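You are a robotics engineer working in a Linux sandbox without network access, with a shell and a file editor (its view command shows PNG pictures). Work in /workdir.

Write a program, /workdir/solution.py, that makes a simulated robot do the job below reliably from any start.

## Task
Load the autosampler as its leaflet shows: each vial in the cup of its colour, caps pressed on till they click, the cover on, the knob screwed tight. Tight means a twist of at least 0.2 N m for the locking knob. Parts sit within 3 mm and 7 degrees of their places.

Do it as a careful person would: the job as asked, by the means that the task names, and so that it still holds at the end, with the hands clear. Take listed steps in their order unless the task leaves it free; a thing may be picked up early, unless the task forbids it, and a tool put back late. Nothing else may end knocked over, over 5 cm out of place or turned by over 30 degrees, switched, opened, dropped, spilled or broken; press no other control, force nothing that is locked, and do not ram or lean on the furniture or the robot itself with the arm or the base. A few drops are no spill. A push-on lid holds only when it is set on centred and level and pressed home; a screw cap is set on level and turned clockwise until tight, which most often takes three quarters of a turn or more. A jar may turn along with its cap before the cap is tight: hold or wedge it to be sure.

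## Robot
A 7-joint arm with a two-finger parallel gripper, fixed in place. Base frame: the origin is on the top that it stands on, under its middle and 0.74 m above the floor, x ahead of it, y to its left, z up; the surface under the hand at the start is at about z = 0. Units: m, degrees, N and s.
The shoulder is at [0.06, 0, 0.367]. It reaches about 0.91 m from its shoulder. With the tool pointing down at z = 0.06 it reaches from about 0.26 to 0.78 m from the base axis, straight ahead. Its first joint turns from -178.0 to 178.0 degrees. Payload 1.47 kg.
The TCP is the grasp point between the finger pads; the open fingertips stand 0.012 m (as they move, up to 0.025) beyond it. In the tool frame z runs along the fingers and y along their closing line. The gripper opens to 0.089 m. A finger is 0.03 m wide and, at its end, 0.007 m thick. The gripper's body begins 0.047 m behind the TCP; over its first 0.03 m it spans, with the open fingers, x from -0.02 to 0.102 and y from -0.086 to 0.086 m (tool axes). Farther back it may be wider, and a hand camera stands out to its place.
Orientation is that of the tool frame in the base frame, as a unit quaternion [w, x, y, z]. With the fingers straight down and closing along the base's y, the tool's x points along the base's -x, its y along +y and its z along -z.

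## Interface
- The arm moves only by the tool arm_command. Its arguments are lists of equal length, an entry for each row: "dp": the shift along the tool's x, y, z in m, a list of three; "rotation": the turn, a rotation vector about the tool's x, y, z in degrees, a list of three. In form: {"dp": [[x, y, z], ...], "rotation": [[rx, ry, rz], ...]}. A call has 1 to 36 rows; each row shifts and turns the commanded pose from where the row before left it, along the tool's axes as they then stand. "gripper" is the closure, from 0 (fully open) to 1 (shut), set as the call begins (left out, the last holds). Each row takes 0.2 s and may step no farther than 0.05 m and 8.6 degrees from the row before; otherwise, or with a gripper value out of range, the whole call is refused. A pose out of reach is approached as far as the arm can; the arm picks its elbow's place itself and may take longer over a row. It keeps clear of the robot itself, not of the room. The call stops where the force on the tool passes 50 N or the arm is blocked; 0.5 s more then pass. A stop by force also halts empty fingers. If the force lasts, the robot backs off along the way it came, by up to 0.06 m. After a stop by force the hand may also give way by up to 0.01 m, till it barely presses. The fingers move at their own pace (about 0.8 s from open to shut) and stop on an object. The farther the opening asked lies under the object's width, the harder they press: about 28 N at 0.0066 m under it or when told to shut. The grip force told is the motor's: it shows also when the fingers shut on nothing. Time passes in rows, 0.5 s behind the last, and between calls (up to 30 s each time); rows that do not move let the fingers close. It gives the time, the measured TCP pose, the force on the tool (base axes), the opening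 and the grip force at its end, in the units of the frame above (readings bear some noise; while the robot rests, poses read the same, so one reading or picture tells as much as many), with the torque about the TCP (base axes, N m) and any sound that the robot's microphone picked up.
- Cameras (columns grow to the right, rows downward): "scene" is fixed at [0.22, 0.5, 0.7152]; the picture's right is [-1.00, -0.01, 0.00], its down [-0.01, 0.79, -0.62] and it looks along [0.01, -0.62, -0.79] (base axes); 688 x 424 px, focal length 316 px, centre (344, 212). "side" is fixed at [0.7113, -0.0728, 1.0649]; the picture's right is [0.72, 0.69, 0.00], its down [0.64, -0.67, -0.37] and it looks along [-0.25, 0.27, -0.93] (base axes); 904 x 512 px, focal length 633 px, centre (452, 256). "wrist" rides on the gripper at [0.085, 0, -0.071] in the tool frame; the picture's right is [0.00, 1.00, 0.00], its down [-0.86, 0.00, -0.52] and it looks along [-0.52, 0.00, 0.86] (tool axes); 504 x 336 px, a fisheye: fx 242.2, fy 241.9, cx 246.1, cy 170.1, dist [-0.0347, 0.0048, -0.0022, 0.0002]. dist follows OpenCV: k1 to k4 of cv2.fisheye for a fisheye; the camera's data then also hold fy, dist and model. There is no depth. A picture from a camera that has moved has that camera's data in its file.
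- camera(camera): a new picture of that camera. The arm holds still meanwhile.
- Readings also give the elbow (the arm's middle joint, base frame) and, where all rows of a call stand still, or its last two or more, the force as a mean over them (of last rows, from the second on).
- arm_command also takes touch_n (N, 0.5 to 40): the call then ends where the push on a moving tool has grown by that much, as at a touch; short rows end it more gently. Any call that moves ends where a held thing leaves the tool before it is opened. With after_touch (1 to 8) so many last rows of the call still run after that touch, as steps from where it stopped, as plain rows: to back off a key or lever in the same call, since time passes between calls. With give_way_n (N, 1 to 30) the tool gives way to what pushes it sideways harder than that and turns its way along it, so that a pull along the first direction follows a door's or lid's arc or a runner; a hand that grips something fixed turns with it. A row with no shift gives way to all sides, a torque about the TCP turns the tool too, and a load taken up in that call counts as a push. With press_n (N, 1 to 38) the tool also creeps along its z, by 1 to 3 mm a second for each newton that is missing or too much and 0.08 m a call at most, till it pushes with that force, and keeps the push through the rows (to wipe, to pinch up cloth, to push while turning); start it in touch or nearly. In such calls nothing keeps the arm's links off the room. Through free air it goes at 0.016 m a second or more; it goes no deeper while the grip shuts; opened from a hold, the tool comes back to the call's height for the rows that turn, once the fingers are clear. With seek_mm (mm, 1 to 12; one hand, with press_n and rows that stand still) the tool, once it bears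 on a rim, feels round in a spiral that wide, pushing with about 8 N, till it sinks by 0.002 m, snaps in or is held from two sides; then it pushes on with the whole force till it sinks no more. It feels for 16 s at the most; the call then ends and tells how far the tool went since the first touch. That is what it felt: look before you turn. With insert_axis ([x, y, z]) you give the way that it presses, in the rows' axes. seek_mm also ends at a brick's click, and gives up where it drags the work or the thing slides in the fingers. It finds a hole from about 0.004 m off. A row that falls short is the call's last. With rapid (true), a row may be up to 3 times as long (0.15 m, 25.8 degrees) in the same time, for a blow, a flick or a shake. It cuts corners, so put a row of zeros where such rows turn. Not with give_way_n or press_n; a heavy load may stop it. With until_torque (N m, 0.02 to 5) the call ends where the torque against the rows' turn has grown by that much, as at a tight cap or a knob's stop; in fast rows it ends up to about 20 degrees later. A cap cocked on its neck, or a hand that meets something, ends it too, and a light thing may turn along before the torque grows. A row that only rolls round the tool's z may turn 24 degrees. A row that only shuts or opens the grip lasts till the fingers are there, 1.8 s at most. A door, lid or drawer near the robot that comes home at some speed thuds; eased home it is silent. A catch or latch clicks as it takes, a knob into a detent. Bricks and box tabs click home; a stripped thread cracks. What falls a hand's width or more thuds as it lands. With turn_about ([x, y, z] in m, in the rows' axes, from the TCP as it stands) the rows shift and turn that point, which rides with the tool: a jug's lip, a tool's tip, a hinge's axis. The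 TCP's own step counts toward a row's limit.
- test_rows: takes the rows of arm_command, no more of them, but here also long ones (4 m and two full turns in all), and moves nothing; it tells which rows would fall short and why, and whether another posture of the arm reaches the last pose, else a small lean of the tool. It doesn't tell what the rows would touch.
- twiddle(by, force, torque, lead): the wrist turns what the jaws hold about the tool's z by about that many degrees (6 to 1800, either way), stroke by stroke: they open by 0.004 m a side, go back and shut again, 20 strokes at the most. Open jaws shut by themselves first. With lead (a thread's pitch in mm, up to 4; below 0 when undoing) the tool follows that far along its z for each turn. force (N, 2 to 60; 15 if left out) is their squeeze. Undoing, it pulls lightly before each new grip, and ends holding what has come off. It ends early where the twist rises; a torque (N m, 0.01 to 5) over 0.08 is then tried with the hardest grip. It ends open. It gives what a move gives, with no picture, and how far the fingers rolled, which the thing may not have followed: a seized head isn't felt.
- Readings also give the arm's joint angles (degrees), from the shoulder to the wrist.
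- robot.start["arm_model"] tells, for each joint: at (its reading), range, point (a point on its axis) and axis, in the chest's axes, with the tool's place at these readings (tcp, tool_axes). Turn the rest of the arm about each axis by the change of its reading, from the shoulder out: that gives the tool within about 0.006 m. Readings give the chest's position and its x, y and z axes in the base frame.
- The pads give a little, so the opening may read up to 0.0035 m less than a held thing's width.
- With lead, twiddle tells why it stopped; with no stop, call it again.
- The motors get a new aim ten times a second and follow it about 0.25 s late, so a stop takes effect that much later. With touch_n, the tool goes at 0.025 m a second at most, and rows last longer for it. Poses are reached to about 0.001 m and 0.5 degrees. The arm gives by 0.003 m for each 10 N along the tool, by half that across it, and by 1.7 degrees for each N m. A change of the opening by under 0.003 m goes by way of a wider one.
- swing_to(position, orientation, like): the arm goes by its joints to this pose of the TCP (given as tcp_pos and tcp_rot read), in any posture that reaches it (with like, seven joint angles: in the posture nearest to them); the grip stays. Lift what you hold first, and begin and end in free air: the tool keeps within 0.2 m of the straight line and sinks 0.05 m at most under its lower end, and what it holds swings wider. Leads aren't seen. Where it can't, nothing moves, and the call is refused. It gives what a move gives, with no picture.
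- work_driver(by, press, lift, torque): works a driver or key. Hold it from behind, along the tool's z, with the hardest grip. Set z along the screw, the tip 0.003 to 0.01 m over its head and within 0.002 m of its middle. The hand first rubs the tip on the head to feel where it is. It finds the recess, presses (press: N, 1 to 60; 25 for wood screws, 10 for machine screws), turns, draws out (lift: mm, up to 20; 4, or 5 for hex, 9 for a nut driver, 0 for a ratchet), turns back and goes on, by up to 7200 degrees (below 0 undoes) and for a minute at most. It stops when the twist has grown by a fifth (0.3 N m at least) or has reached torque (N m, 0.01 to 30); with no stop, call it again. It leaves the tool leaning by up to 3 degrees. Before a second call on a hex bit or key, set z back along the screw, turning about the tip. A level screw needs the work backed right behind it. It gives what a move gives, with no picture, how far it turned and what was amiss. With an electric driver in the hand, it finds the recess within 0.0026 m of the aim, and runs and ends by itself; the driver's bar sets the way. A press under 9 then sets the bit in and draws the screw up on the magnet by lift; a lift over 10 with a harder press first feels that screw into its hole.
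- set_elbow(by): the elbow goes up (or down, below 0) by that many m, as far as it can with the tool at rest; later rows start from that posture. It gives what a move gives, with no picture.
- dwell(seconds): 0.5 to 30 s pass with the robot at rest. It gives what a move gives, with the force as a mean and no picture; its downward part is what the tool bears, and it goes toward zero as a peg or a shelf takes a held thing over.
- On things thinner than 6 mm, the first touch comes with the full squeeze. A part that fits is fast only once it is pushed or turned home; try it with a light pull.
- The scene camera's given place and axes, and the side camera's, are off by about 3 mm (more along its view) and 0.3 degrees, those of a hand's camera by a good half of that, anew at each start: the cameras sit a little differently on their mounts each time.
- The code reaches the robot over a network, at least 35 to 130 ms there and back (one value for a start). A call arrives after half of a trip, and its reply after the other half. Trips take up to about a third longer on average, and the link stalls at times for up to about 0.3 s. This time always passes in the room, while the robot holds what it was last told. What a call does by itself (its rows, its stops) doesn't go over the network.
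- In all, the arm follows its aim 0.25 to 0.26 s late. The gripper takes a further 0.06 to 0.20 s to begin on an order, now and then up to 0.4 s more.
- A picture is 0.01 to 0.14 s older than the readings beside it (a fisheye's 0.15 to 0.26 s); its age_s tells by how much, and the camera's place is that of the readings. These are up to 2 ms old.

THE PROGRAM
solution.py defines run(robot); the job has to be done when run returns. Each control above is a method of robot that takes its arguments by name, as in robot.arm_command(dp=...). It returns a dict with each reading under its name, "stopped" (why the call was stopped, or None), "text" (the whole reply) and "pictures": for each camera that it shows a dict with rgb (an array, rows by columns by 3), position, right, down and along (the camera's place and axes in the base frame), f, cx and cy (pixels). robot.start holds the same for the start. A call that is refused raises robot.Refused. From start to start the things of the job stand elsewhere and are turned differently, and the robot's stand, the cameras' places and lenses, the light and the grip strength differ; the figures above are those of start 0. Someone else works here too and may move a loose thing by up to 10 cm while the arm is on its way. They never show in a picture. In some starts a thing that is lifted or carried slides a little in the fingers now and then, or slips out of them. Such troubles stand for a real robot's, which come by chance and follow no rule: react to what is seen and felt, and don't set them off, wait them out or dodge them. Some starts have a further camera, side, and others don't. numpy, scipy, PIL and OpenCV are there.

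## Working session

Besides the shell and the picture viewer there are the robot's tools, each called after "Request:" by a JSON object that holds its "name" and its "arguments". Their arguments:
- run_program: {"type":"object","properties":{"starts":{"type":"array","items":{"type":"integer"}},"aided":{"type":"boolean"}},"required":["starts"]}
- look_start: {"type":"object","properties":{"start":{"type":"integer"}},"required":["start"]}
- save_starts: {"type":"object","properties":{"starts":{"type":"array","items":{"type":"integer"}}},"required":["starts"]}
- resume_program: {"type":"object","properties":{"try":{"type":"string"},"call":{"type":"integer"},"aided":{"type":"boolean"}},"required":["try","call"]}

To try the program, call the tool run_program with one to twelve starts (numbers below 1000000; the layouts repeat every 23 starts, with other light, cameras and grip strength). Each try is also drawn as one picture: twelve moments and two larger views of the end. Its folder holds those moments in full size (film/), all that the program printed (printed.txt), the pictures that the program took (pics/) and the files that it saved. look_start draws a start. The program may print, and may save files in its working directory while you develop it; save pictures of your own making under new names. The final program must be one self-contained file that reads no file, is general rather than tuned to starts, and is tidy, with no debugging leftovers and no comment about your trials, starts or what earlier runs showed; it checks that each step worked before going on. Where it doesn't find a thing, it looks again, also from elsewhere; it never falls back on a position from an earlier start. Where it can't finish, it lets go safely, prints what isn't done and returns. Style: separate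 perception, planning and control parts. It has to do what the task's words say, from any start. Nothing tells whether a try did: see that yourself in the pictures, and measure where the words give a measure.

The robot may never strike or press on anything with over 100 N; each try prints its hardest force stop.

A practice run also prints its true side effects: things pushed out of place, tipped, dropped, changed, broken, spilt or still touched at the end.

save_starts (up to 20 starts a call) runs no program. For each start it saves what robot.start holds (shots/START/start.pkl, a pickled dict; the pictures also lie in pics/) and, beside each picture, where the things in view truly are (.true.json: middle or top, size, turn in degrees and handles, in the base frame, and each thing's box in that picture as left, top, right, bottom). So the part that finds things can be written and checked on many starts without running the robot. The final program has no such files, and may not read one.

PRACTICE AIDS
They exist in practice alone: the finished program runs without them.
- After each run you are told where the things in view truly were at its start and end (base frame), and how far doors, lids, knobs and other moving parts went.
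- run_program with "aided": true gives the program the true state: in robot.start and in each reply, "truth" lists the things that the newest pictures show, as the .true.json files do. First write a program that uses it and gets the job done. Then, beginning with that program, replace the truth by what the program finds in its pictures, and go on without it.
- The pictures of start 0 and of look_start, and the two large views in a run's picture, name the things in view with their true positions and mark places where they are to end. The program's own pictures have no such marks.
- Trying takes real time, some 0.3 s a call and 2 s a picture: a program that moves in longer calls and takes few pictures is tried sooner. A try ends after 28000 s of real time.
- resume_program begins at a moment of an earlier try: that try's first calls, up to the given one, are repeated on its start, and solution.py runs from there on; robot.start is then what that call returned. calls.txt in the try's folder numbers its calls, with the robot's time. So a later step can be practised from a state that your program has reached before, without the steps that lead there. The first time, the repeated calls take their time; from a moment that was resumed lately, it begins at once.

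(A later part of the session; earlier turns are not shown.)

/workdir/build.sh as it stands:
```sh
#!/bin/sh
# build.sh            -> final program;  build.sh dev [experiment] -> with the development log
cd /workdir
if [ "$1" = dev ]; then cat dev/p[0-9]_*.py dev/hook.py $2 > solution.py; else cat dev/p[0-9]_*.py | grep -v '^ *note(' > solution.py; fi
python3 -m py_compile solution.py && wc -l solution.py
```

```bash
cd /workdir; cat dev/p4*.py
```

```text
# =============================================================================
# Planning
# =============================================================================

SHOULDER = np.array([0.06, 0.0, 0.0])
ROLL_LIMIT = 150.0
NIMBLE_RADIUS = 0.42
HOVER = 0.07
RELEASE = 0.010  # how much wider than a part the fingers open to leave it
EVERY_YAW = np.arange(0.0, 360.0, 7.5)
EVERY_TILT = spread(45.0, 7.5)
RIGHTING_TILT = 52.0  # from here the hand can pitch a part by a right angle before its camera meets the floor


@dataclass
class Grip:
    """A part in the fingers: its pose in the tool frame, and its width between the pads."""
    part: Part
    held: np.ndarray
    width: float


def tool_pose(position, yaw, tilt=0.0):
    """Fingers down, the camera's side toward yaw, the tips tilted toward that side."""
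    return frame(position, turn(z=yaw) @ np.diag([1.0, -1.0, -1.0]) @ turn(y=tilt))


def yaw_of(tool):
    return wrap(bearing(tool[:2, 1]) + 90.0)


def tilt_of(tool):
    return float(np.degrees(np.arctan2(tool[2, 0], -tool[2, 2])))


def azimuth(position):
    return bearing(position[:3] - SHOULDER)


def roll_of(tool):
    """The tool's yaw from the arm's own direction, which the last joint has to give."""
    return wrap(yaw_of(tool) - azimuth(tool[:3, 3]))


def raised(tool, rise):
    return shifted(tool, rise * UP)


def backed_off(tool, distance):
    return tool @ frame([0.0, 0.0, -distance])


def approach(tool):
    """Poses on the way along the fingers to a grasp, the grasp itself first."""
    return [backed_off(tool, distance) for distance in (0.0, 0.015, 0.035, HOVER)]


def at_height(tool, height):
    return raised(tool, height - tool[2, 3])


def paced(poses, first=0.004, last=0.004, longest=0.035):
    """Rows along a line of poses: short near its ends, where the arm has to be exact, and long between."""
    lengths = [max(np.linalg.norm((b - a)[:3, 3]), 0.005 * np.linalg.norm(rotation_between(a, b)), 1e-9)
               for a, b in zip(poses, poses[1:])]
    marks, stops = np.r_[0.0, np.cumsum(lengths)], [0.0]
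    while stops[-1] < marks[-1]:
        stops.append(stops[-1] + min(first + 0.3 * stops[-1], last + 0.25 * (marks[-1] - stops[-1]), longest))
    path = []
    for stop in np.array(stops[1:]) * marks[-1] / stops[-1]:
        k = min(np.searchsorted(marks, stop) - 1, len(lengths) - 1)
        path.append(between(poses[k], poses[k + 1], (stop - marks[k]) / lengths[k]))
    return path


def sweep(start, goal, height, slope, pull):
    """Poses round the arm's first axis, rolling the way that its last joint allows.

    They climb to a height at a slope, and are pulled toward the radius at which the arm is most nimble.
    """
    ends = np.array([(level_distance(tool[:3, 3], SHOULDER), azimuth(tool[:3, 3]), tool[2, 3],
                      roll_of(tool), tilt_of(tool)) for tool in (start, goal)])
    change = ends[1] - ends[0]
    length = np.hypot(change[0], np.radians(change[1]) * ends[:, 0].mean())
    count = int(np.ceil(max(length / 0.025, np.hypot(change[1] + change[3], change[4]) / 15.0, 2 + 24 * pull)))
    shares = np.arange(1, count) / count
    stops = ends[0] + shares[:, None] * change
    ramps = np.minimum(ends[0, 2] + slope * length * shares, ends[1, 2] + slope * length * (1 - shares))
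    stops[:, 2] = np.maximum(stops[:, 2], np.minimum(ramps, height))
    stops[:, 0] += pull * np.minimum(1.0, 2.0 * np.sin(np.pi * shares)) * (NIMBLE_RADIUS - stops[:, 0])
    return [start] + [tool_pose(SHOULDER + radius * heading(way) + z * UP, way + roll, tilt)
                      for radius, way, z, roll, tilt in stops] + [goal]


class Kinematics:
    """The arm's joints, solved for many poses at once in the posture with the elbow up."""

    def __init__(self, start):
        model = start["arm_model"]
        chest = frame(start["chest position"], np.array(start["chest axes"]).T)
        self.zero, self.limits = np.radians(model["at"]), np.radians(model["range"])
        self.points = apply(chest, model["point"])
        self.axes = unit(np.array(model["axis"]) @ chest[:3, :3].T)
        self.tool = chest @ frame(model["tcp"], np.array(model["tool_axes"]).T)

    def forward(self, angles):
        pose = np.tile(np.eye(4), (len(angles), 1, 1))
        points, axes = [], []
        for point, axis, change in zip(self.points, self.axes, (angles - self.zero).T):
            points.append(pose[:, :3, :3] @ point + pose[:, :3, 3])
            axes.append(pose[:, :3, :3] @ axis)
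            joint = np.tile(np.eye(4), (len(angles), 1, 1))
            joint[:, :3, :3] = Rotation.from_rotvec(np.outer(change, axis)).as_matrix()
            joint[:, :3, 3] = point - joint[:, :3, :3] @ point
            pose = pose @ joint
        return pose @ self.tool, np.stack(points, 1), np.stack(axes, 1)

    def solve(self, tools):
        """Joint angles for each pose, and how far they keep from their limits (below 0: out of reach)."""
        angles = np.radians([(azimuth(t[:3, 3]), 25, 0, 110, 0, 45, -roll_of(t)) for t in tools])
        tools = np.array(tools)
        calm = np.tile(0.02 * np.eye(1, 7, 2), (len(tools), 1, 1))
        for _ in range(25):
            reached, points, axes = self.forward(angles)
            spin = Rotation.from_matrix(tools[:, :3, :3] @ reached[:, :3, :3].transpose(0, 2, 1)).as_rotvec()
            error = np.hstack([tools[:, :3, 3] - reached[:, :3, 3], 0.3 * spin, -0.02 * angles[:, 2:3]])
            motion = np.concatenate([np.cross(axes, reached[:, None, :3, 3] - points), 0.3 * axes], 2)
            slopes = np.concatenate([motion.transpose(0, 2, 1), calm], 1)
            back = slopes.transpose(0, 2, 1)
            step = np.linalg.solve(back @ slopes + 2e-5 * np.eye(7), back @ error[..., None])[..., 0]
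            angles = np.clip(angles + np.clip(step, -0.3, 0.3), *self.limits.T)
        angles, limits = np.degrees(angles), np.degrees(self.limits)
        margin = np.minimum(angles - limits[:, 0], limits[:, 1] - angles)
        margin[:, 3] = np.minimum(margin[:, 3], angles[:, 3] - 35.0)
        margin[:, [4, 6]] -= 15.0
        return angles, np.where(np.linalg.norm(error[:, :6], axis=1) < 0.002, margin.min(1), -1.0)


@functools.lru_cache
def hand_points(gap):
    """Points over the surface of the hand and the wrist."""
    clouds = []
    wrist = np.array([[(-0.05, -0.05, -0.30), (0.05, 0.05, -0.17)]])
    for low, high in np.concatenate([hand_boxes(gap), wrist]):
        step = 0.006 if high[2] > -0.03 else 0.011 if high[2] > -0.07 else 0.025
        points = grid(*(np.linspace(a, b, int(np.ceil((b - a) / step)) + 1) for a, b in zip(low, high)))
        clouds.append(points[box_distance(points, low, high) > -1e-6])
    return np.concatenate(clouds)


def shape_points(shape):
    """Points over the side of each of a shape's cylinders."""
    return np.array([(x, y, z) + radius * heading(angle) for x, y, radius, bottom, top in shape.solids
                     for z in np.linspace(bottom, top, 4) for angle in np.arange(0, 360, 0.4 / radius)])


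class Surroundings:
    """What the hand has to keep clear of: the fixtures and the given (shape, pose) pairs."""

    def __init__(self, station, things):
        self.station, self.to_station = station, inverse(station)
        self.things = [(shape, pose[:3, 3], inverse(pose)) for shape, pose in things]
        self.to_leaflet = inverse(station @ frame([0.0, LEAFLET_FOOT, 0.0], turn(x=-LEAFLET_LEAN)))

    def over_floor(self, points):
        """Height of the lowest point over the bench, the tray or its lip."""
        x, y, z = apply(self.to_station, points).T
        beyond = np.maximum.reduce([TRAY[0] - x, x - TRAY[1], TRAY[2] - y, y - TRAY[3]])
        floor = np.select([beyond > 0.002, beyond > -TRAY_LIP_WIDTH - 0.002], [0.0, TRAY_LIP], TRAY_FLOOR)
        return float((z - floor).min())

    def floor_is_clear(self, points):
        return self.over_floor(points) > 0.0008

    def clearance(self, points):
        """Distance from the points to the nearest fixture or thing."""
        local = apply(self.to_station, points)
        half = HOUSING_HALF
        gaps = [box_distance(local, (-half, -half, -1.0), (half, half, HOUSING_TOP)),
                solid_distance(local, (0, 0, 0.050, 0.0, PLATTER_TOP)),
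                solid_distance(local, (0, 0, 0.006, 0.0, SPINDLE_TOP)),
                WALL_Y - local[:, 1] - 0.01,
                box_distance(apply(self.to_leaflet, points), (LEAFLET_X[0], 0.0, -0.1),
                             (LEAFLET_X[1], 0.2, LEAFLET_LENGTH)) - 0.006,
                box_distance(points, *STAND.boxes[0]) - 0.003,
                solid_distance(points, STAND.solids[0])]
        gaps += [solid_distance(points, column) - 0.015 for column in STAND.solids[1:]]
        low, high = points.min(0), points.max(0)
        for shape, position, to_shape in self.things:
            if box_distance(position, low, high) < shape.radius + shape.height + 0.02:
                near = apply(to_shape, points[np.linalg.norm(points - position, axis=1) < shape.radius + 0.09])
                gaps += [solid_distance(near, solid) for solid in shape.solids if len(near)]
        return float(min(gap.min() for gap in gaps))

    def hand_clearance(self, tools, gap):
        """The least clearance of the hand over these poses; below 0 if it would touch the floor."""
        points = np.concatenate([apply(tool, hand_points(round(gap, 3))) for tool in tools])
        return self.clearance(points) if self.floor_is_clear(points) else -1.0


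def best_pose(kinematics, options, judge):
    """The best of some (cost, tool poses) options that the arm reaches, or None. The judge adds a cost."""
    options = [(cost + sum(0.04 * abs(roll_of(tool)) for tool in tools), tools) for cost, tools in options
               if all(abs(roll_of(tool)) <= ROLL_LIMIT for tool in tools)]
    options.sort(key=lambda option: option[0])
    best = (np.inf, None)
    for first in range(0, len(options), 50):
        batch = [option for option in options[first:first + 50] if option[0] < best[0]]
        if not batch:
            break
        margins = kinematics.solve([tool for _, tools in batch for tool in tools])[1]
        for (cost, tools), margin in zip(batch, margins.reshape(len(batch), -1).min(1)):
            cost += 2.0 * max(0.0, 12.0 - margin)
            if margin > 2.0 and cost < best[0]:
                best = min(best, (cost + judge(tools), tools), key=lambda option: option[0])
    return best[1]


def crowding(clearance, least=0.002, ample=0.007):
    """The cost of a narrow clearance."""
    return np.inf if clearance < least else 60.0 * max(0.0, ample - clearance) / (ample - least)


def plan_look(kinematics, surroundings, target, distance, roll=0.0, tilt=0.0):
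    """A pose, near this roll and tilt, whose picture has the target in its free upper part."""
    options = []
    for own_roll, own_tilt, stretch in grid(spread(ROLL_LIMIT, 15.0), np.arange(-30, 51, 10), [1.0, 1.25, 1.5]):
        tool = tool_pose((0, 0, 0), azimuth(target) + own_roll, own_tilt)
        in_tool = CAMERA_MOUNT[:3, 3] + distance * stretch * (turn(y=-19.0) @ UP)
        tool = shifted(tool, target - tool[:3, :3] @ in_tool)
        options.append((0.3 * abs(own_roll - roll) + abs(own_tilt - tilt) + 80 * (stretch - 1), [tool]))
    found = best_pose(kinematics, options, lambda tools: crowding(
        surroundings.hand_clearance([tools[0], raised(tools[0], 0.06)], FULL_GAP), 0.015, 0.022))
    return found and found[0]


def plan_travel(kinematics, surroundings, start, goal, body):
    """Rows up, across and down that keep the body's points clear, as low as may be; None if there are none."""
    def cloud(tools):
        return np.concatenate([apply(tool, body) for tool in tools])

    def slack(tools):
        points = cloud(tools)
        return min(surroundings.over_floor(points) - 0.06, surroundings.clearance(points), 0.022)

    def way_out(tool):
        """The nearest free pose straight above, or else back along the fingers."""
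        lines = [[leave(tool, distance) for distance in np.arange(0.0, 0.2, 0.015)] for leave in (raised, backed_off)]
        lines = [line[:1 + np.argmax([round(slack([pose]), 3) for pose in line])] for line in lines]
        return max(lines, key=lambda line: min(round(surroundings.clearance(cloud(line[1:] or line)), 3), 0.004))[-1]

    ends = [way_out(start), way_out(goal)]
    for pull, height, slope in itertools.product((0.0, 1.0), (0.0, 0.18, 0.23, 0.29, 0.36), (1.0, 5.0)):
        across = sweep(*ends, height, slope, pull)
        if slack(across) > slack(ends) - 0.004 and kinematics.solve(across[2:-1] + across[-1:])[1].min() > -0.5:
            return (paced([start, ends[0]], last=0.012) + paced(across, 0.012, 0.008)
                    + paced([ends[1], goal], first=0.008))
    return None


def waiting_pose(toward, height):
    """A pose in free air, toward a point, that the arm reaches with ease."""
    return tool_pose(SHOULDER + NIMBLE_RADIUS * heading(azimuth(toward)) + height * UP, azimuth(toward))


def plan_route(kinematics, surroundings, start, goal, body):
    """Rows to a goal: straight there, or else by way of a pose in front of the station."""
    path = plan_travel(kinematics, surroundings, start, goal, body)
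    for height in (0.24, 0.33):
        if path is None:
            stop = waiting_pose(surroundings.station[:3, 3], height)
            legs = [plan_travel(kinematics, surroundings, *ends, body) for ends in ((start, stop), (stop, goal))]
            path = legs[0] + legs[1] if all(legs) else None
    return path


def grip_width(part, tool):
    """How wide a part is between the pads: across it, or from end to end."""
    return part.shape.height if abs(part.pose[:3, 2] @ tool[:3, 1]) > 0.7 else GRIP_WIDTH[part.kind]


def grasp_pose(part, yaw, tilt, inset=None, lift=0.0):
    """The tool pose that closes on a part.

    The fingertips' lowest corner stands at the grip's height plus a lift, and an inset beyond the part's middle.
    """
    if inset is None:
        insets = (0.016, 0.008, 0.0035, 0.002) if part.colour else (0.016, 0.013, 0.006, 0.004)
        inset = np.interp(abs(tilt), (0.0, 7.5, 27.0, RIGHTING_TILT), insets)
    side = 1.0 if tilt >= 0.0 else -1.0
    rise = part.shape.radius if part.lean == 90.0 else part.shape.height / 2
    height = lift + (GRIP_HEIGHT[part.kind] if part.lean == 0.0 else LOWEST_GRIP)
    tool = tool_pose(part.middle + (height - rise) * UP - side * inset * heading(yaw), yaw, tilt)
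    if part.lean == 0.0:
        slant = part.pose[:3, :3] @ turn(z=-bearing(part.pose[:3, 0]))
        tool = frame(part.middle, slant) @ shifted(tool, -part.middle)
    return tool @ frame([side * PAD_HALF_WIDTH, 0.0, -fingertip(grip_width(part, tool))])


def plain_grasps(part, yaws, tilts):
    """(cost, tool pose) pairs; an upright hand is the cheapest."""
    return [(1.5 * abs(tilt) + 70.0 * (tilt != 0.0), grasp_pose(part, yaw, tilt)) for yaw, tilt in grid(yaws, tilts)]


def edge_grasps(part, yaws):
    """(cost, tool pose) pairs that use only an edge of the pads, for a part that lies close to something."""
    widest = part.shape.radius + 0.001 if part.lean == 90.0 else part.shape.solids[0][4]
    grasps = []
    for yaw, tilt, inset, lift in grid(yaws, EVERY_TILT, (0.003, 0.010, 0.016, 0.022, 0.028), (0.0, 0.004)):
        bite = widest - LOWEST_GRIP - lift - inset * np.tan(np.radians(abs(tilt)))
        if bite > 0.0025 and inset < 0.029 * np.cos(np.radians(tilt)):
            grasps.append((abs(tilt) + 2e4 * max(0.0, 0.008 - bite), grasp_pose(part, yaw, tilt, inset, lift)))
    return grasps


def grasp_choices(part):
    """Lists of grasps, the handiest first, each with the lean that the part is then to be set down in.

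    None stands for straight to its seat. One that is upside down is righted by way of its side.
    """
    yaws, near_yaws = EVERY_YAW, EVERY_YAW
    if part.lean == 90.0:
        yaws = bearing(-part.pose[:3, 2]) + np.arange(0.0, 360.0, 90.0)
        near_yaws = grid(yaws, spread(15.0, 7.5)).sum(1)
        yield plain_grasps(part, yaws[:1], [RIGHTING_TILT]), 0.0
    elif part.lean == 180.0:
        yield plain_grasps(part, yaws, [RIGHTING_TILT]), 90.0
    elif part.colour:
        yield plain_grasps(part, yaws, [0.0]), None
    else:
        yield plain_grasps(part, bearing(part.pose[:3, 0]) + HUB_FLATS, spread(30.0, 7.5)), None
    yield plain_grasps(part, yaws, EVERY_TILT), part.lean
    yield edge_grasps(part, near_yaws), part.lean


def best_gap(surroundings, tool, part):
    """The opening that keeps the fingers clearest on their way down, and its clearance."""
    width = grip_width(part, tool)
    if not surroundings.floor_is_clear(apply(tool, hand_points(round(width, 3)))):
        return width, -1.0
    gaps = width + np.array([0.017, 0.011, 0.007])
    clearances = [surroundings.hand_clearance(approach(tool), gap) for gap in gaps]
    return gaps[np.argmax(clearances)], max(clearances)


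def plan_grasp(kinematics, surroundings, part, seat):
    """A grasp and its lean, as in grasp_choices; None if there is none.

    The carousel and the cover are not turned in the hand, so their grasp has to reach the seat as well.
    """
    def judge(tools):
        cost = crowding(best_gap(surroundings, tools[0], part)[1])
        return cost + (crowding(surroundings.hand_clearance(tools[2:], 0.05), 0.003) if tools[2:] else 0.0)

    for grasps, lean in grasp_choices(part):
        options = [(cost, [tool, backed_off(tool, HOVER)]) for cost, tool in grasps]
        if lean is None and not part.colour:
            for _, tools in options:
                home = seat @ inverse(part.pose) @ tools[0]
                tools += [home, raised(home, ENTRY[part.kind] - HOME[part.kind] + 0.03)]
        found = best_pose(kinematics, options, judge)
        if found:
            return found[0], lean
    return None


def plan_release(kinematics, surroundings, width, options, least=0.002):
    """The best of some lists of tool poses to let go of a part, which is done in the first pose."""
    found = best_pose(kinematics, [(0.0, tools) for tools in options], lambda tools: crowding(
        surroundings.hand_clearance(tools, width + RELEASE), least))
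    return found and found[0]


def free_spots(station, parts, part, reach, count=8):
    """Level spots, about so far from the shoulder, where there is room to set a part down; the handiest first."""
    local = grid(np.arange(-0.42, 0.43, 0.02), np.arange(-0.34, 0.11, 0.02), [0.0])
    x, y, _ = local.T
    from_lip = abs(np.maximum.reduce([TRAY[0] - x, x - TRAY[1], TRAY[2] - y, y - TRAY[3]]))
    spots = apply(station, local)
    spots[:, 2] = floor_under(station, spots)
    room = np.min([np.maximum(abs(x), abs(y)) - HOUSING_HALF - 0.02, LEAFLET_FOOT - 0.03 - y]
                  + [np.linalg.norm((spots - other.middle)[:, :2], axis=1) - other.shape.radius for other in parts], 0)
    room, radius = room - part.shape.radius, np.linalg.norm((spots - SHOULDER)[:, :2], axis=1)
    cost = (np.linalg.norm(spots - part.middle, axis=1) + 4.0 * np.maximum(0.06 - room, 0.0)
            + 4.0 * np.maximum(abs(radius - reach) - 0.11, 0.0))
    cost[(from_lip < part.shape.radius + 0.025) | (room < 0.015)] = np.inf
    chosen = []
    while len(chosen) < count and np.isfinite(cost.min()):
        chosen.append(spots[cost.argmin()])
        cost[np.linalg.norm(spots - chosen[-1], axis=1) < 0.06] = np.inf
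    return chosen


def plan_set_down(kinematics, surroundings, grip, spot, lean):
    """The tool pose that leaves a held part on a spot, such that the next grasp can right it or take it level."""
    part, body, options = grip.part, hand_points(round(grip.width, 3)), []
    for yaw, spin in grid(EVERY_YAW[::2], [0.0, 180.0] if lean == 90.0 else [0.0]):
        placed = replace(part, pose=resting(part.shape, spot, lean, yaw) @ frame(rotation=turn(z=spin)))
        tool = placed.pose @ inverse(grip.held)
        drop = max(0.0, spot[2] + 0.0015 - apply(tool, body)[:, 2].min())
        if drop < 0.016:
            again = grasp_pose(placed, yaw + 180.0 if lean == 90.0 else yaw_of(tool), RIGHTING_TILT if lean else 0.0)
            options.append([raised(tool, drop), raised(tool, HOVER)] + approach(again))
    return plan_release(kinematics, surroundings, grip.width, options, 0.005)
```

```bash
cd /workdir; cat dev/p5*.py dev/p6*.py; cat dev/hook.py
```

```text
# =============================================================================
# Control
# =============================================================================

class Trouble(Exception):
    """A step did not go as planned; the job looks again and decides what to do."""


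class Hopeless(Exception):
    """Trying again will not help."""


class Arm:
    """Moves the tool to poses in the base frame and takes pictures.

    Rows count from the commanded pose. The measured one scatters round a point
    near it, the aim, which is tracked with a small Kalman filter.
    """

    def __init__(self, robot):
        self.robot = robot
        self.kinematics = Kinematics(robot.start)
        self.mount_error = np.eye(4)
        self.reading_error = np.zeros(3)
        self.reading = robot.start
        self.aim, self.doubt = self.pose, 1.0
        self.sounds = []

    @property
    def pose(self):
        w, x, y, z = self.reading["tcp_rot"]
        return frame(np.array(self.reading["tcp_pos"]) + self.reading_error,
                     Rotation.from_quat([x, y, z, w]).as_matrix())

    @property
    def gap(self):
        return self.reading["finger_gap"]

    def call(self, name, **arguments):
        try:
            reply = getattr(self.robot, name)(**arguments)
        except self.robot.Refused as refusal:
            raise Trouble(f"the robot refused: {refusal}") from None
        if reply.get("heard"):
            self.sounds.append(str(reply["heard"]))
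        if "finger_gap" in reply:
            self.reading = reply
        return reply

    def heard(self, sound):
        return any(sound in heard for heard in self.sounds)

    def look(self):
        view = View(self.call("camera", camera="wrist")["pictures"]["wrist"], self.gap, self.mount_error)
        self.reading_error = view.tool[:3, 3] - self.reading["tcp_pos"]
        return view

    def follow(self, path, rest=2, **options):
        """Run rows through the poses of a path, then rest. Tells why it was stopped, if it was."""
        poses = [self.aim] + path
        rows = [np.r_[(inverse(a) @ b)[:3, 3], rotation_between(a, b)] for a, b in zip(poses, path)]
        rows = np.array(rows + [np.zeros(6)] * rest)
        for first in range(0, len(rows), 36):
            part = rows[first:first + 36]
            self.call("arm_command", dp=part[:, :3].tolist(), rotation=part[:, 3:].tolist(), **options)
            if self.reading["stopped"]:
                break
        stopped, self.aim = self.reading["stopped"], poses[-1]
        if stopped and "row's line" in self.reading["text"]:
            way = unit(poses[-1][:3, 3] - poses[len(path) // 2][:3, 3])
            self.aim = shifted(self.aim, way * (way @ (self.pose - self.aim)[:3, 3]))
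            self.correct_aim(0.03)
        elif stopped or "press_n" in options or not self.is_at(self.aim, 0.005):
            self.aim, self.doubt = self.pose, 2.0
        elif path:
            self.correct_aim(np.abs(rows[:, :3]).sum())
        return stopped

    def correct_aim(self, travel):
        """Draw the aim toward the measured pose: the farther the tool has come, the more."""
        doubt = min(self.doubt + travel / 0.03, 4.0)
        self.doubt = doubt / (1.0 + doubt)
        self.aim = between(self.aim, self.pose, self.doubt)

    def is_at(self, goal, tolerance):
        return (np.linalg.norm(self.pose[:3, 3] - goal[:3, 3]) < tolerance
                and np.linalg.norm(rotation_between(self.pose, goal)) < 500 * tolerance)

    def move(self, goal):
        return self.follow(paced([self.aim, goal]))

    def lower(self, goal, force, row=0.005):
        """Move gently to a goal, or until a touch. Short rows keep the force from overshooting."""
        self.follow(paced([self.aim, goal], 0.003, 0.002, row), touch_n=force)

    def press(self, force, rows=4, **options):
        return self.follow([], rest=rows, press_n=force, **options)

    def set_gap(self, gap):
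        self.follow([], rest=1, gripper=float(np.clip(1.0 - gap / FULL_GAP, 0.0, 1.0)))

    def swing(self, goal):
        """Go up, and by the joints to a high goal in the posture with the elbow up."""
        self.move(at_height(self.aim, max(self.aim[2, 3], 0.3)))
        x, y, z, w = Rotation.from_matrix(goal[:3, :3]).as_quat().tolist()
        self.call("swing_to", position=(goal[:3, 3] - self.reading_error).tolist(), orientation=[w, x, y, z],
                  like=self.kinematics.solve([goal])[0][0].tolist())
        self.aim = goal if self.is_at(goal, 0.003) else self.pose

    def raise_elbow(self):
        """Rolling the tool draws the elbow sideways; bring it back up where the plans expect it."""
        if 40.0 < abs(self.reading["joint angles"][2]) < 140.0:
            self.call("set_elbow", by=0.2)

    def twiddle(self, **options):
        self.call("twiddle", **options)
        self.aim = self.pose
        return self.reading["stopped"]


# =============================================================================
# The job
# =============================================================================

# Looks at the spindle as (distance, roll, tilt), and spots to look at in the station's frame.
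SPINDLE_LOOKS = ((0.30, 0, 0), (0.21, -130, 10), (0.21, -45, -15), (0.21, 45, 15), (0.21, 130, -10))
BENCH_SPOTS = ((-0.3, 0.0), (-0.27, -0.25), (0.0, -0.25), (0.27, -0.25), (0.36, 0.02))
OUTER_SPOTS = ((-0.45, 0.15), (-0.45, -0.2), (-0.25, -0.4), (0.0, 0.08), (0.25, -0.4), (0.45, -0.2), (0.45, 0.15))
# Searches for a lost part: looks as (roll, tilt) round its place, then (spots, roll, least match) over the bench.
NEAR_LOOKS = ((-60.0, -10.0), (0.0, -20.0), (60.0, -10.0))
BENCH_SEARCHES = ((BENCH_SPOTS, 30.0, GOOD_MATCH), (OUTER_SPOTS, 70.0, CLOSE_MATCH), (BENCH_SPOTS, 110.0, FAIR_MATCH))
ATTEMPTS = 10
SAG = 0.025  # room left under the heavy carousel, in case it slides down in the fingers
# How far above home a part may stop and still count as entered.
SLACK = {"carousel": 0.0025, "vial": 0.0025, "cap": 0.0028, "cover": 0.0025, "knob": 0.009}


@dataclass(frozen=True)
class Slot:
    """A place in the finished autosampler."""
    kind: str
    colour: str = ""
    cup: int = -1

    def __str__(self):
        return f"{self.colour} {self.kind}".strip() + (f" at cup {self.cup + 1}" if self.cup >= 0 else "")

    @property
    def label(self):
        return self.kind, self.colour


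CAROUSEL_SLOT = Slot("carousel")
SLOTS = ([CAROUSEL_SLOT] + [Slot("vial", colour, k) for k, colour in enumerate(CUP_COLOURS)]
         + [Slot("cap", colour, k) for k, colour in enumerate(CAP_COLOURS)] + [Slot("cover"), Slot("knob", "orange")])


class Job:
    """Knows where things are, and takes the steps of the leaflet one by one."""

    def __init__(self, robot):
        self.arm = Arm(robot)
        self.first_views = [View(picture, self.arm.gap if name == "wrist" else None)
                            for name, picture in robot.start["pictures"].items()]
        self.station = None
        self.loose, self.fitted, self.doubted = [], {}, []
        self.grip = None
        self.lost_near = None

    # ---- What is where

    def parts(self, without=None):
        return [part for part in self.loose + list(self.fitted.values()) if part is not without]

    def missing(self, known):
        return list((Counter(KIT) - Counter(part.label for part in known)).elements())

    def surroundings(self):
        return Surroundings(self.station, solids_of(self.parts()))

    def occluders(self, part):
        return fixtures(self.station) + solids_of(self.parts(part), part.middle)

    def seat(self, slot):
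        if slot.cup < 0:
            return raised(self.station, HOME[slot.kind])
        return self.fitted[CAROUSEL_SLOT].pose @ frame(CUP_PLACES[slot.cup] + (HOME[slot.kind] - PLATTER_TOP) * UP)

    def lose(self, part, why):
        """Forget where a part is, so that it is looked for anew."""
        self.loose = [other for other in self.loose if other is not part]
        self.doubted.append(part)
        self.grip, self.lost_near = None, on_floor(self.station, part.middle)
        raise Trouble(why)

    # ---- Getting about and looking

    def route(self, goal):
        body = hand_points(round(self.arm.gap, 3))[::3]
        if self.grip:
            points = shape_points(self.grip.part.shape)
            sags = (0.0, SAG) if self.grip.part.kind == "carousel" else (0.0,)
            body = np.concatenate([body] + [apply(self.grip.held, points - sag * UP) for sag in sags])
        return plan_route(self.arm.kinematics, self.surroundings(), self.arm.aim, goal, body)

    def go(self, goal):
        arm = self.arm
        for fresh_start in (False, True):
            if fresh_start:
                arm.swing(waiting_pose(self.station[:3, 3], 0.33))
            arm.raise_elbow()
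            arm.follow(self.route(goal) or [])
            self.check_grip()
            if arm.is_at(goal, 0.008):
                return
        raise Trouble("the arm does not get there")

    def look_at(self, looks):
        """Wrist pictures for some (target, distance, roll, tilt), as far as the arm gets there."""
        views = []
        for look in looks:
            pose = plan_look(self.arm.kinematics, self.surroundings(), *look)
            if pose is not None:
                with contextlib.suppress(Trouble):
                    self.go(pose)
                    views.append(self.arm.look())
        return views

    def bench_looks(self, spots, roll):
        return [(apply(self.station, (x, y, 0.01)), 0.32, (-1) ** (k + turned) * roll)
                for k, (x, y) in enumerate(spots) for turned in (0, 1)]

    def find_station(self):
        """Find the station, and with it how the camera sits on its mount. Gives the views taken."""
        arm, earlier = self.arm, self.first_views
        for _ in range(3):
            self.station = rough_station(earlier)
            spindle = apply(self.station, 0.06 * UP)
            arm.swing(waiting_pose(spindle, 0.33))
            earlier = earlier + [arm.look()]
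            views = self.look_at((spindle, *look) for look in SPINDLE_LOOKS)
            station, score = locate_station(self.station, views) if views else (None, 0.0)
            note("station", round(score, 2))
            if score > CLOSE_MATCH:
                self.station, arm.mount_error = station, inverse(views[0].given) @ views[0].pose
                return views
            earlier += views
        raise Trouble("the drive is nowhere to be seen")

    def survey(self):
        views = self.find_station() + self.look_at(self.bench_looks(BENCH_SPOTS, 60.0))
        self.loose = Search(views, self.station, [], self.station[:3, 3], 0.8).find(KIT, FAIR_MATCH, GOOD_MATCH)
        self.station = calibrate(self.station, self.loose, views)
        self.arm.mount_error = inverse(views[0].given) @ views[0].pose
        note("survey", [(str(p), round(p.score, 2)) for p in self.loose if p.score < 0.6 or p.lean], self.missing(self.loose))

    def search(self, views, known, middle, reach, least):
        return Search(views, self.station, known, middle, reach, self.doubted).find(self.missing(known), least)

    def search_near(self, slot):
        """Look round the place where a part was lost. Over the drive, it may have dropped into its slot."""
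        near, self.lost_near = self.lost_near, None
        views = self.look_at((near, 0.26, roll, tilt) for roll, tilt in NEAR_LOOKS)
        found = self.search(views, self.parts(), near, 0.24, GOOD_MATCH)
        self.loose += found
        note("near", [(str(p), round(p.score, 2), p.lean, p.middle) for p in found])
        part = Part(slot.kind, self.seat(slot), colour=slot.colour)
        if not found and level_distance(near, part.middle) < 0.05 and self.sits_in(slot, part, GOOD_MATCH):
            self.loose.append(part)
        return views

    def search_bench(self, label, views):
        """Look for a part over the whole bench, and then again from other sides."""
        fitted = list(self.fitted.values())
        for spots, roll, least in BENCH_SEARCHES:
            views = views + self.look_at(self.bench_looks(spots, roll))
            found = self.search(views, fitted, self.station[:3, 3], 0.8, least)
            unseen = self.missing(fitted + found)
            self.loose = found + [part for part in self.loose if part.label in unseen and part.apart_from(found)]
            note("all over", [(str(p), round(p.score, 2), p.lean) for p in found if p.label == label], unseen)
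            if any(part.label == label for part in self.loose):
                return
        raise Hopeless("it is nowhere to be seen")

    def find(self, slot):
        """The handiest loose part for a slot."""
        views = [] if self.lost_near is None else self.search_near(slot)
        if not any(part.label == slot.label for part in self.loose):
            self.search_bench(slot.label, views)
        return min((part for part in self.loose if part.label == slot.label),
                   key=lambda part: (not part.apart_from(self.doubted), level_distance(part.middle, self.station[:3, 3])))

    # ---- Picking up and setting down

    def check_grip(self):
        if self.grip and self.arm.gap < 0.005:
            self.grip.part.pose = self.arm.pose @ self.grip.held
            self.lose(self.grip.part, "it slipped out of the fingers")

    def hover_over(self, part, seat):
        """Stand open over a part that is seen from there. Gives a grasp and its lean, as plan_grasp does."""
        for _ in range(3):
            plan = plan_grasp(self.arm.kinematics, self.surroundings(), part, seat)
            if plan is None:
                self.lose(part, "the fingers cannot get at it")
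            tool, lean = plan
            self.arm.set_gap(best_gap(self.surroundings(), tool, part)[0])
            self.go(backed_off(tool, HOVER))
            before, view, others = part.pose, self.arm.look(), self.occluders(part)
            seen = confirm(part, view, others)
            if seen is None and not part.apart_from(self.doubted):
                seen = by_colour_alone(part, view, others)
            if seen is None:
                break
            note("hover", part, before, seen.pose, seen.score)
            part.pose, part.score = seen.pose, seen.score
            if np.linalg.norm(part.pose[:3, 3] - before[:3, 3]) < 0.003:
                return part.pose @ inverse(before) @ tool, lean
        self.lose(part, "it is not where it was")

    def pick(self, part, tool):
        """Close on a part. Tells whether it lies squarely between the pads."""
        arm, opening, width = self.arm, self.arm.gap, grip_width(part, tool)
        arm.move(backed_off(tool, HOVER - 0.025))
        arm.lower(tool, 4.0)
        if arm.is_at(tool, 0.004):
            if not arm.is_at(tool, 0.001):
                arm.lower(tool, 4.0)
            arm.set_gap(0.0)
        if not 0.009 < arm.gap < width + 0.004:
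            arm.set_gap(opening)
            arm.move(backed_off(tool, HOVER))
            self.lose(part, "the fingers did not close on it")
        view = arm.look()
        held, score = check_held(part, view, self.occluders(part))
        note("picked", part, part.pose, view.tool @ held, score)
        self.loose.remove(part)
        self.grip = Grip(part, held, max(width, arm.gap))
        return part.score > FAIR_MATCH and score > CLOSE_MATCH and -0.003 < arm.gap - width < 0.0009

    def let_go(self):
        """Open, and rise clear of the part. Gives the part, with the pose it was left in."""
        arm, grip, self.grip = self.arm, self.grip, None
        grip.part.pose = arm.pose @ grip.held
        arm.set_gap(grip.width + RELEASE)
        arm.move(raised(arm.aim, 0.045))
        return grip.part

    def set_down(self, lean=None):
        """Put the carried part on a free spot: standing, on its side or upside down; unless told, as it was."""
        arm, part = self.arm, self.grip.part
        lean = part.lean if lean is None else lean
        for spot in free_spots(self.station, self.parts(), part, 0.65 if lean else 0.47):
            tool = plan_set_down(arm.kinematics, self.surroundings(), self.grip, spot, lean)
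            if tool is not None and self.route(raised(tool, 0.025)):
                break
        else:
            raise Hopeless("there is no room to set it down")
        self.go(raised(tool, 0.025))
        arm.lower(raised(tool, -0.003), 2.0, 0.002)
        self.check_grip()
        self.loose.append(self.let_go())
        yaw = bearing(part.pose[:3, 2 if lean == 90.0 else 0])
        part.pose = resting(part.shape, on_floor(self.station, part.middle), lean, yaw)

    def fetch(self, slot):
        """Get a part for a slot into the hand, first standing it up or moving it where that is needed."""
        if self.grip:
            self.set_down()
        part = self.find(slot)
        for _ in range(ATTEMPTS):
            tool, lean = self.hover_over(part, self.seat(slot))
            if self.pick(part, tool) and lean is None:
                return
            self.set_down(lean)
        raise Trouble("it cannot be brought into a good grip")

    # ---- Fitting

    def follow_carousel(self, view, part):
        """The carousel has a little play on its pin; see how it is turned by now."""
        carousel = self.fitted[CAROUSEL_SLOT]
        others = solids_of(self.parts(carousel) + [part]) + fixtures(self.station)
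        carousel.pose = refine(CAROUSEL, carousel.pose, [view], play(0.0002, 0.0002, yaw=0.7), others)

    def follow_slide(self, view):
        """See whether the carried part has slid in the fingers. A small or slanted one needs a new grip then."""
        grip, part = self.grip, self.grip.part
        held = measure_held(part, grip.held, view, self.occluders(part))
        if (abs(self.arm.gap - grip.width) > 0.003 or angle_between(held[:3, 2], grip.held[:3, 2]) > 7.0
                or part.colour and seen_shift(part, grip.held, held) > 0.0025):
            raise Trouble("it has slid in the fingers")
        if not part.colour:
            grip.held = held

    def line_up(self, slot):
        """Bring the carried part just over its seat. Gives the tool's pose for when the part is home."""
        arm, grip = self.arm, self.grip
        rise = ENTRY[slot.kind] - HOME[slot.kind] + 0.008
        tools = [self.seat(slot) @ frame(rotation=turn(z=yaw)) @ inverse(grip.held)
                 for yaw in (EVERY_YAW if slot.colour else [0.0])]
        tool = plan_release(arm.kinematics, self.surroundings(), grip.width, [[t, raised(t, rise)] for t in tools])
        if tool is None:
            raise Trouble("the arm cannot bring it to its seat")
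        spin = inverse(self.seat(slot)) @ tool @ grip.held
        self.go(raised(tool, rise))
        view = arm.look()
        self.check_grip()
        grip.part.pose = view.tool @ grip.held
        self.follow_slide(view)
        if slot.cup >= 0:
            self.follow_carousel(view, grip.part)
        tool = self.seat(slot) @ spin @ inverse(grip.held)
        arm.move(raised(tool, rise - 0.004))
        return tool

    def slide_home(self, slot, tool):
        """Lower the carried part, feeling for the hole if it lands on the rim. Tells whether it got in."""
        def entered():
            return arm.heard("snap") or arm.pose[2, 3] < tool[2, 3] + SLACK[slot.kind]

        arm, row = self.arm, 0.001 if slot.kind == "cap" else 0.0025
        arm.lower(raised(tool, -0.003), 3.0, row)
        if not entered():
            arm.lower(at_height(between(arm.aim, tool, 0.5), tool[2, 3] - 0.003), 6.0, row)
        if not entered():
            arm.press(8.0, rows=3, seek_mm=4.0, insert_axis=(arm.aim[:3, :3].T @ -UP).tolist())
        self.check_grip()
        return entered()

    def click_on(self, tool):
        """Press an entered cap straight down. Tells whether it was heard to snap on."""
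        arm = self.arm
        for force in (8.0, 16.0):
            if not arm.heard("snap"):
                arm.lower(at_height(arm.aim, tool[2, 3] - 0.007), force, 0.001)
        self.check_grip()
        return arm.heard("snap")

    def insert(self, slot):
        arm, tool = self.arm, self.line_up(slot)
        arm.sounds.clear()
        if self.slide_home(slot, tool) and (slot.kind != "cap" or self.click_on(tool)):
            return
        arm.move(raised(tool, ENTRY[slot.kind] - HOME[slot.kind] + 0.004))
        if not arm.heard("snap"):
            raise Trouble("it does not go on")
        # The cap snapped on as the push eased, and has brought its vial up a little.
        arm.lower(raised(tool, -0.003), 3.0, 0.001)

    def tighten(self):
        """Run the knob down its thread until the twist holds, and leave it."""
        arm, knob, self.grip = self.arm, self.grip.part, None
        lowest = HOME["knob"] + GRIP_HEIGHT["knob"] + fingertip(GRIP_WIDTH["knob"]) + 0.003
        for torque in (0.3, 0.3, 0.3, 0.3, 0.24, 0.24):
            arm.move(at_height(arm.aim, max(arm.aim[2, 3], lowest)))
            tight = "torque asked for" in (arm.twiddle(by=1800, torque=torque, lead=1000 * KNOB_PITCH) or "")
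            if tight:
                break
        arm.move(raised(arm.aim, 0.05))
        if not tight:
            self.lose(knob, "it does not get tight")
        return knob

    def sits_in(self, slot, part, least=FAIR_MATCH):
        """Whether the part shows in its seat: from where the hand is, or else from two other sides."""
        part.pose = self.seat(slot)
        for looks in (None, [(part.middle, *look) for look in SPINDLE_LOOKS[2:4]]):
            views = self.look_at(looks) if looks else [self.arm.look()]
            if slot.cup >= 0 and views:
                self.follow_carousel(views[0], part)
                part.pose = self.seat(slot)
            seen = refit(part, part.pose, views, self.occluders(part), 0.002) if views else part
            note("seated", part, part.pose, seen.pose, seen.score)
            if views and seen.score > least and level_distance(seen.middle, part.middle) < 0.004:
                return True
        return False

    def fill(self, slot):
        """Fetch a part for a slot, fit it, and see that it is there."""
        self.fetch(slot)
        self.insert(slot)
        part = self.tighten() if slot.kind == "knob" else self.let_go()
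        if not self.sits_in(slot, part):
            self.lose(part, "it did not stay in its place")
        self.fitted[slot] = part
        if slot == CAROUSEL_SLOT:
            views = self.look_at((part.middle, *look) for look in SPINDLE_LOOKS[2:4])
            part.pose = refine(CAROUSEL, part.pose, views, play(0.0005, 0.0005, yaw=2.0))
            note("carousel", part, self.seat(slot), part.pose, match(CAROUSEL, part.pose, views)[0])

    # ---- The whole

    def work(self):
        self.survey()
        for slot in SLOTS:
            for _ in range(ATTEMPTS):
                try:
                    note("SLOT", str(slot))
                    self.fill(slot)
                    break
                except Trouble as trouble:
                    print(f"{slot}: {trouble}")
                    note("TROUBLE", trouble)
            else:
                raise Hopeless("it keeps going wrong")

    def withdraw(self):
        """End with an empty hand, well clear of everything."""
        with contextlib.suppress(Trouble, Hopeless):
            if self.grip:
                self.set_down()
        with contextlib.suppress(Trouble):
            if self.grip:
                self.arm.lower(at_height(self.arm.aim, 0.0), 2.0)
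                self.let_go()
            self.arm.move(raised(self.arm.aim, 0.04))


def run(robot):
    job = Job(robot)
    try:
        job.work()
        print("The autosampler is loaded.")
    except (Trouble, Hopeless) as reason:
        print(f"Stopped, as {reason}. Not done:", ", ".join(str(slot) for slot in SLOTS if slot not in job.fitted))
    job.withdraw()


# ---- development log
import json as _json, time as _time, pickle as _pickle
np.set_printoptions(precision=4, suppress=True, linewidth=170)
_call, _look = Arm.call, Arm.look
_log = open("log.txt", "a")
_n = [0]
def log(*a):
    print(*a, file=_log, flush=True)
def note(tag, *a):
    if len(a) == 4 and isinstance(a[1], np.ndarray) and a[1].shape == (4, 4):
        log(tag, str(a[0]), 'was', np.round(a[1][:3, 3] * 1e3, 1), 'd', np.round((a[2] - a[1])[:3, 3] * 1e3, 1), 'rot', np.round(a[1][:3, :3] @ rotation_between(a[1], a[2]), 1), 'score %.2f' % a[3])
    else: log(tag, *a)
def _logged_call(self, name, **k):
    r = _call(self, name, **k); _n[0] += 1
    if name == 'camera':
        self.truth = r.get('truth'); return r
    skip = ('text', 'pictures', 'truth', 'tcp_pos', 'tcp_rot', 'ft_force', 'wrist_torque', 'finger_gap', 'grip_force', 'joint angles', 'elbow', 'chest position', 'chest axes', 'clock', 'stopped', 'mean force', "joints allow a turn about the tool's z of")
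    extra = {a: (b[:260] if isinstance(b, str) else b) for a, b in r.items() if a not in skip}
    if r['stopped'] and not any(a.startswith('stopped') for a in extra): extra['stopped'] = r['stopped']
    opts = {a: (np.round(b, 3).tolist() if not isinstance(b, bool) else b) for a, b in k.items() if a not in ('dp', 'rotation', 'position', 'orientation', 'like', 'insert_axis')}
    log('  #%d %.1f %s n%d %s ->' % (_n[0], r['clock'], name[:5], len(k.get('dp', [])), opts or ''), np.round(self.pose[:3, 3] * 1e3, 1), 'r%.0f t%.1f' % (roll_of(self.pose), tilt_of(self.pose)),
        'F', np.round(r.get('mean force', r['ft_force']), 1), 'g%.1f/%.0f' % (r['finger_gap'] * 1e3, r['grip_force']), 'q3=%d' % r['joint angles'][2], extra or '')
    return r
_pics = [0]
def _logged_look(self):
    v = _look(self); _pics[0] += 1; v.number = _pics[0]
    log('  #%d picture %d' % (_n[0], _pics[0]), 'rerr', np.round(self.reading_error * 1e3, 1), 'pose-aim', np.round((self.pose - self.aim)[:3, 3] * 1e3, 1))
    with open('views.jsonl', 'a') as f:
        f.write(_json.dumps(dict(gap=self.gap, mount=self.mount_error.tolist(), clock=self.reading['clock'], call=_n[0], truth=self.truth)) + '\n')
    return v
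Arm.call, Arm.look = _logged_call, _logged_look
```

```bash
cd /workdir; sh build.sh; grep -n "note(" solution.py; cp solution.py old/final_029.py
```

```text
1897 solution.py
```

Request:
{"name": "run_program", "arguments": {"starts": [200,201,202]}}

```text
start 200: the program ran to its end; ended at 1034 s after 405 calls; force stops 0; side effects: none; picture: runs/029_start200/film.png
truly, at the start (base frame, m): vial carousel middle [0.735, 0.243, 0.039], turned -132.0 degrees; blank vial middle [0.446, 0.192, 0.032], turned 62.0 degrees; standard vial middle [0.459, 0.356, 0.026], turned 111.0 degrees; autosampler vial middle [0.659, 0.33, 0.032], turned 79.0 degrees; autosampler vial middle [0.388, 0.306, 0.026], turned 177.0 degrees; autosampler vial middle [0.509, 0.448, 0.026], turned -141.0 degrees; autosampler vial middle [0.635, 0.298, 0.032], turned 141.0 degrees; autosampler vial middle [0.466, 0.41, 0.026], turned -43.0 degrees; standard vial middle [0.622, 0.505, 0.026], turned 41.0 degrees; carousel cover middle [0.463, -0.032, 0.015], turned -135.0 degrees; snap cap middle [0.311, -0.171, 0.006], turned -11.0 degrees; snap cap middle [0.531, 0.291, 0.012], turned 54.0 degrees; snap cap middle [0.413, 0.266, 0.006], turned 44.0 degrees; snap cap middle [0.302, 0.088, 0.012], turned 7.0 degrees; snap cap middle [0.269, -0.031, 0.012], turned 41.0 degrees; snap cap middle [0.496, 0.22, 0.012], turned 150.0 degrees
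truly, at the end (base frame, m): vial carousel middle [0.583, 0.124, 0.081], turned -136.0 degrees; blank vial middle [0.541, 0.167, 0.082], turned 47.0 degrees; standard vial middle [0.523, 0.125, 0.082], turned 81.0 degrees; autosampler vial middle [0.541, 0.083, 0.082], turned 57.0 degrees; autosampler vial middle [0.582, 0.064, 0.082], turned 162.0 degrees; autosampler vial middle [0.625, 0.081, 0.082], turned -179.0 degrees; autosampler vial middle [0.644, 0.124, 0.082], turned 128.0 degrees; autosampler vial middle [0.626, 0.166, 0.082], turned -74.0 degrees; standard vial middle [0.584, 0.184, 0.082], turned 33.0 degrees; carousel cover middle [0.584, 0.125, 0.123], turned -135.0 degrees; snap cap middle [0.541, 0.167, 0.106], turned 45.0 degrees; snap cap middle [0.523, 0.125, 0.106], turned 53.0 degrees; snap cap middle [0.582, 0.064, 0.106], turned 88.0 degrees; snap cap middle [0.625, 0.081, 0.106], turned 51.0 degrees; snap cap middle [0.626, 0.166, 0.106], turned 40.0 degrees; snap cap middle [0.541, 0.083, 0.106], turned 66.0 degrees
carousel: it does not go on
The autosampler is loaded.

start 201: the program ran to its end; ended at 987 s after 387 calls; force stops 0; side effects: none; picture: runs/029_start201/film.png
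truly, at the start (base frame, m): vial carousel middle [0.746, 0.18, 0.039], turned -135.0 degrees; blank vial middle [0.803, 0.281, 0.032], turned 170.0 degrees; standard vial middle [0.609, 0.199, 0.032], turned 118.0 degrees; autosampler vial middle [0.614, 0.296, 0.032], turned 176.0 degrees; autosampler vial middle [0.45, 0.12, 0.032], turned -41.0 degrees; autosampler vial middle [0.344, 0.175, 0.026], turned 142.0 degrees; autosampler vial middle [0.41, 0.246, 0.026], turned -92.0 degrees; autosampler vial middle [0.76, 0.315, 0.032], turned 69.0 degrees; standard vial middle [0.57, 0.397, 0.026], turned -20.0 degrees; carousel cover middle [0.463, -0.103, 0.015], turned -135.0 degrees; snap cap middle [0.274, -0.171, 0.006], turned -173.0 degrees; snap cap middle [0.378, -0.179, 0.012], turned -61.0 degrees; snap cap middle [0.212, -0.156, 0.006], turned 77.0 degrees; snap cap middle [0.342, 0.035, 0.012], turned 0.0 degrees; snap cap middle [0.381, 0.163, 0.006], turned 141.0 degrees; snap cap middle [0.489, 0.217, 0.012], turned -178.0 degrees
truly, at the end (base frame, m): vial carousel middle [0.584, 0.053, 0.081], turned -135.0 degrees; blank vial middle [0.541, 0.095, 0.082], turned 157.0 degrees; standard vial middle [0.524, 0.052, 0.082], turned 118.0 degrees; autosampler vial middle [0.541, 0.01, 0.082], turned 153.0 degrees; autosampler vial middle [0.584, -0.008, 0.082], turned -93.0 degrees; autosampler vial middle [0.626, 0.011, 0.082], turned 113.0 degrees; autosampler vial middle [0.644, 0.053, 0.082], turned -137.0 degrees; autosampler vial middle [0.626, 0.095, 0.082], turned 46.0 degrees; standard vial middle [0.584, 0.112, 0.082], turned -4.0 degrees; carousel cover middle [0.584, 0.053, 0.123], turned -135.0 degrees; snap cap middle [0.541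, 0.095, 0.106], turned 172.0 degrees; snap cap middle [0.584, 0.112, 0.106], turned -8.0 degrees; snap cap middle [0.626, 0.095, 0.106], turned 131.0 degrees; snap cap middle [0.644, 0.053, 0.106], turned -16.0 degrees; snap cap middle [0.626, 0.011, 0.106], turned -172.0 degrees; snap cap middle [0.584, -0.008, 0.106], turned -132.0 degrees
carousel: it is not where it was
The autosampler is loaded.

start 202: the program ran to its end; ended at 894 s after 354 calls; force stops 0; side effects: none; picture: runs/029_start202/film.png
truly, at the start (base frame, m): vial carousel middle [0.746, 0.18, 0.039], turned -135.0 degrees; blank vial middle [0.56, 0.194, 0.032], turned 120.0 degrees; standard vial middle [0.682, 0.369, 0.032], turned -116.0 degrees; autosampler vial middle [0.451, 0.352, 0.026], turned -90.0 degrees; autosampler vial middle [0.59, 0.3, 0.032], turned -73.0 degrees; autosampler vial middle [0.496, 0.218, 0.032], turned 67.0 degrees; autosampler vial middle [0.79, 0.312, 0.032], turned 24.0 degrees; autosampler vial middle [0.56, 0.395, 0.026], turned -87.0 degrees; standard vial middle [0.529, 0.167, 0.032], turned 14.0 degrees; carousel cover middle [0.463, -0.103, 0.015], turned -135.0 degrees; snap cap middle [0.463, 0.172, 0.012], turned 173.0 degrees; snap cap middle [0.419, 0.14, 0.012], turned 17.0 degrees; snap cap middle [0.418, 0.255, 0.006], turned 11.0 degrees; snap cap middle [0.205, -0.121, 0.006], turned 170.0 degrees; snap cap middle [0.46, 0.101, 0.012], turned -9.0 degrees; snap cap middle [0.375, 0.071, 0.012], turned 72.0 degrees
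truly, at the end (base frame, m): vial carousel middle [0.584, 0.053, 0.081], turned -134.0 degrees; blank vial middle [0.541, 0.094, 0.082], turned 100.0 degrees; standard vial middle [0.582, 0.113, 0.082], turned -99.0 degrees; autosampler vial middle [0.543, 0.01, 0.082], turned -127.0 degrees; autosampler vial middle [0.585, -0.008, 0.082], turned -132.0 degrees; autosampler vial middle [0.627, 0.012, 0.082], turned 37.0 degrees; autosampler vial middle [0.644, 0.054, 0.082], turned 11.0 degrees; autosampler vial middle [0.625, 0.096, 0.082], turned -115.0 degrees; standard vial middle [0.524, 0.051, 0.082], turned -7.0 degrees; carousel cover middle [0.584, 0.053, 0.123], turned -135.0 degrees; snap cap middle [0.541, 0.094, 0.106], turned 69.0 degrees; snap cap middle [0.524, 0.051, 0.106], turned 91.0 degrees; snap cap middle [0.644, 0.054, 0.106], turned -32.0 degrees; snap cap middle [0.625, 0.096, 0.106], turned -143.0 degrees; snap cap middle [0.543, 0.01, 0.106], turned -172.0 degrees; snap cap middle [0.627, 0.012, 0.106], turned 58.0 degrees
The autosampler is loaded.
```

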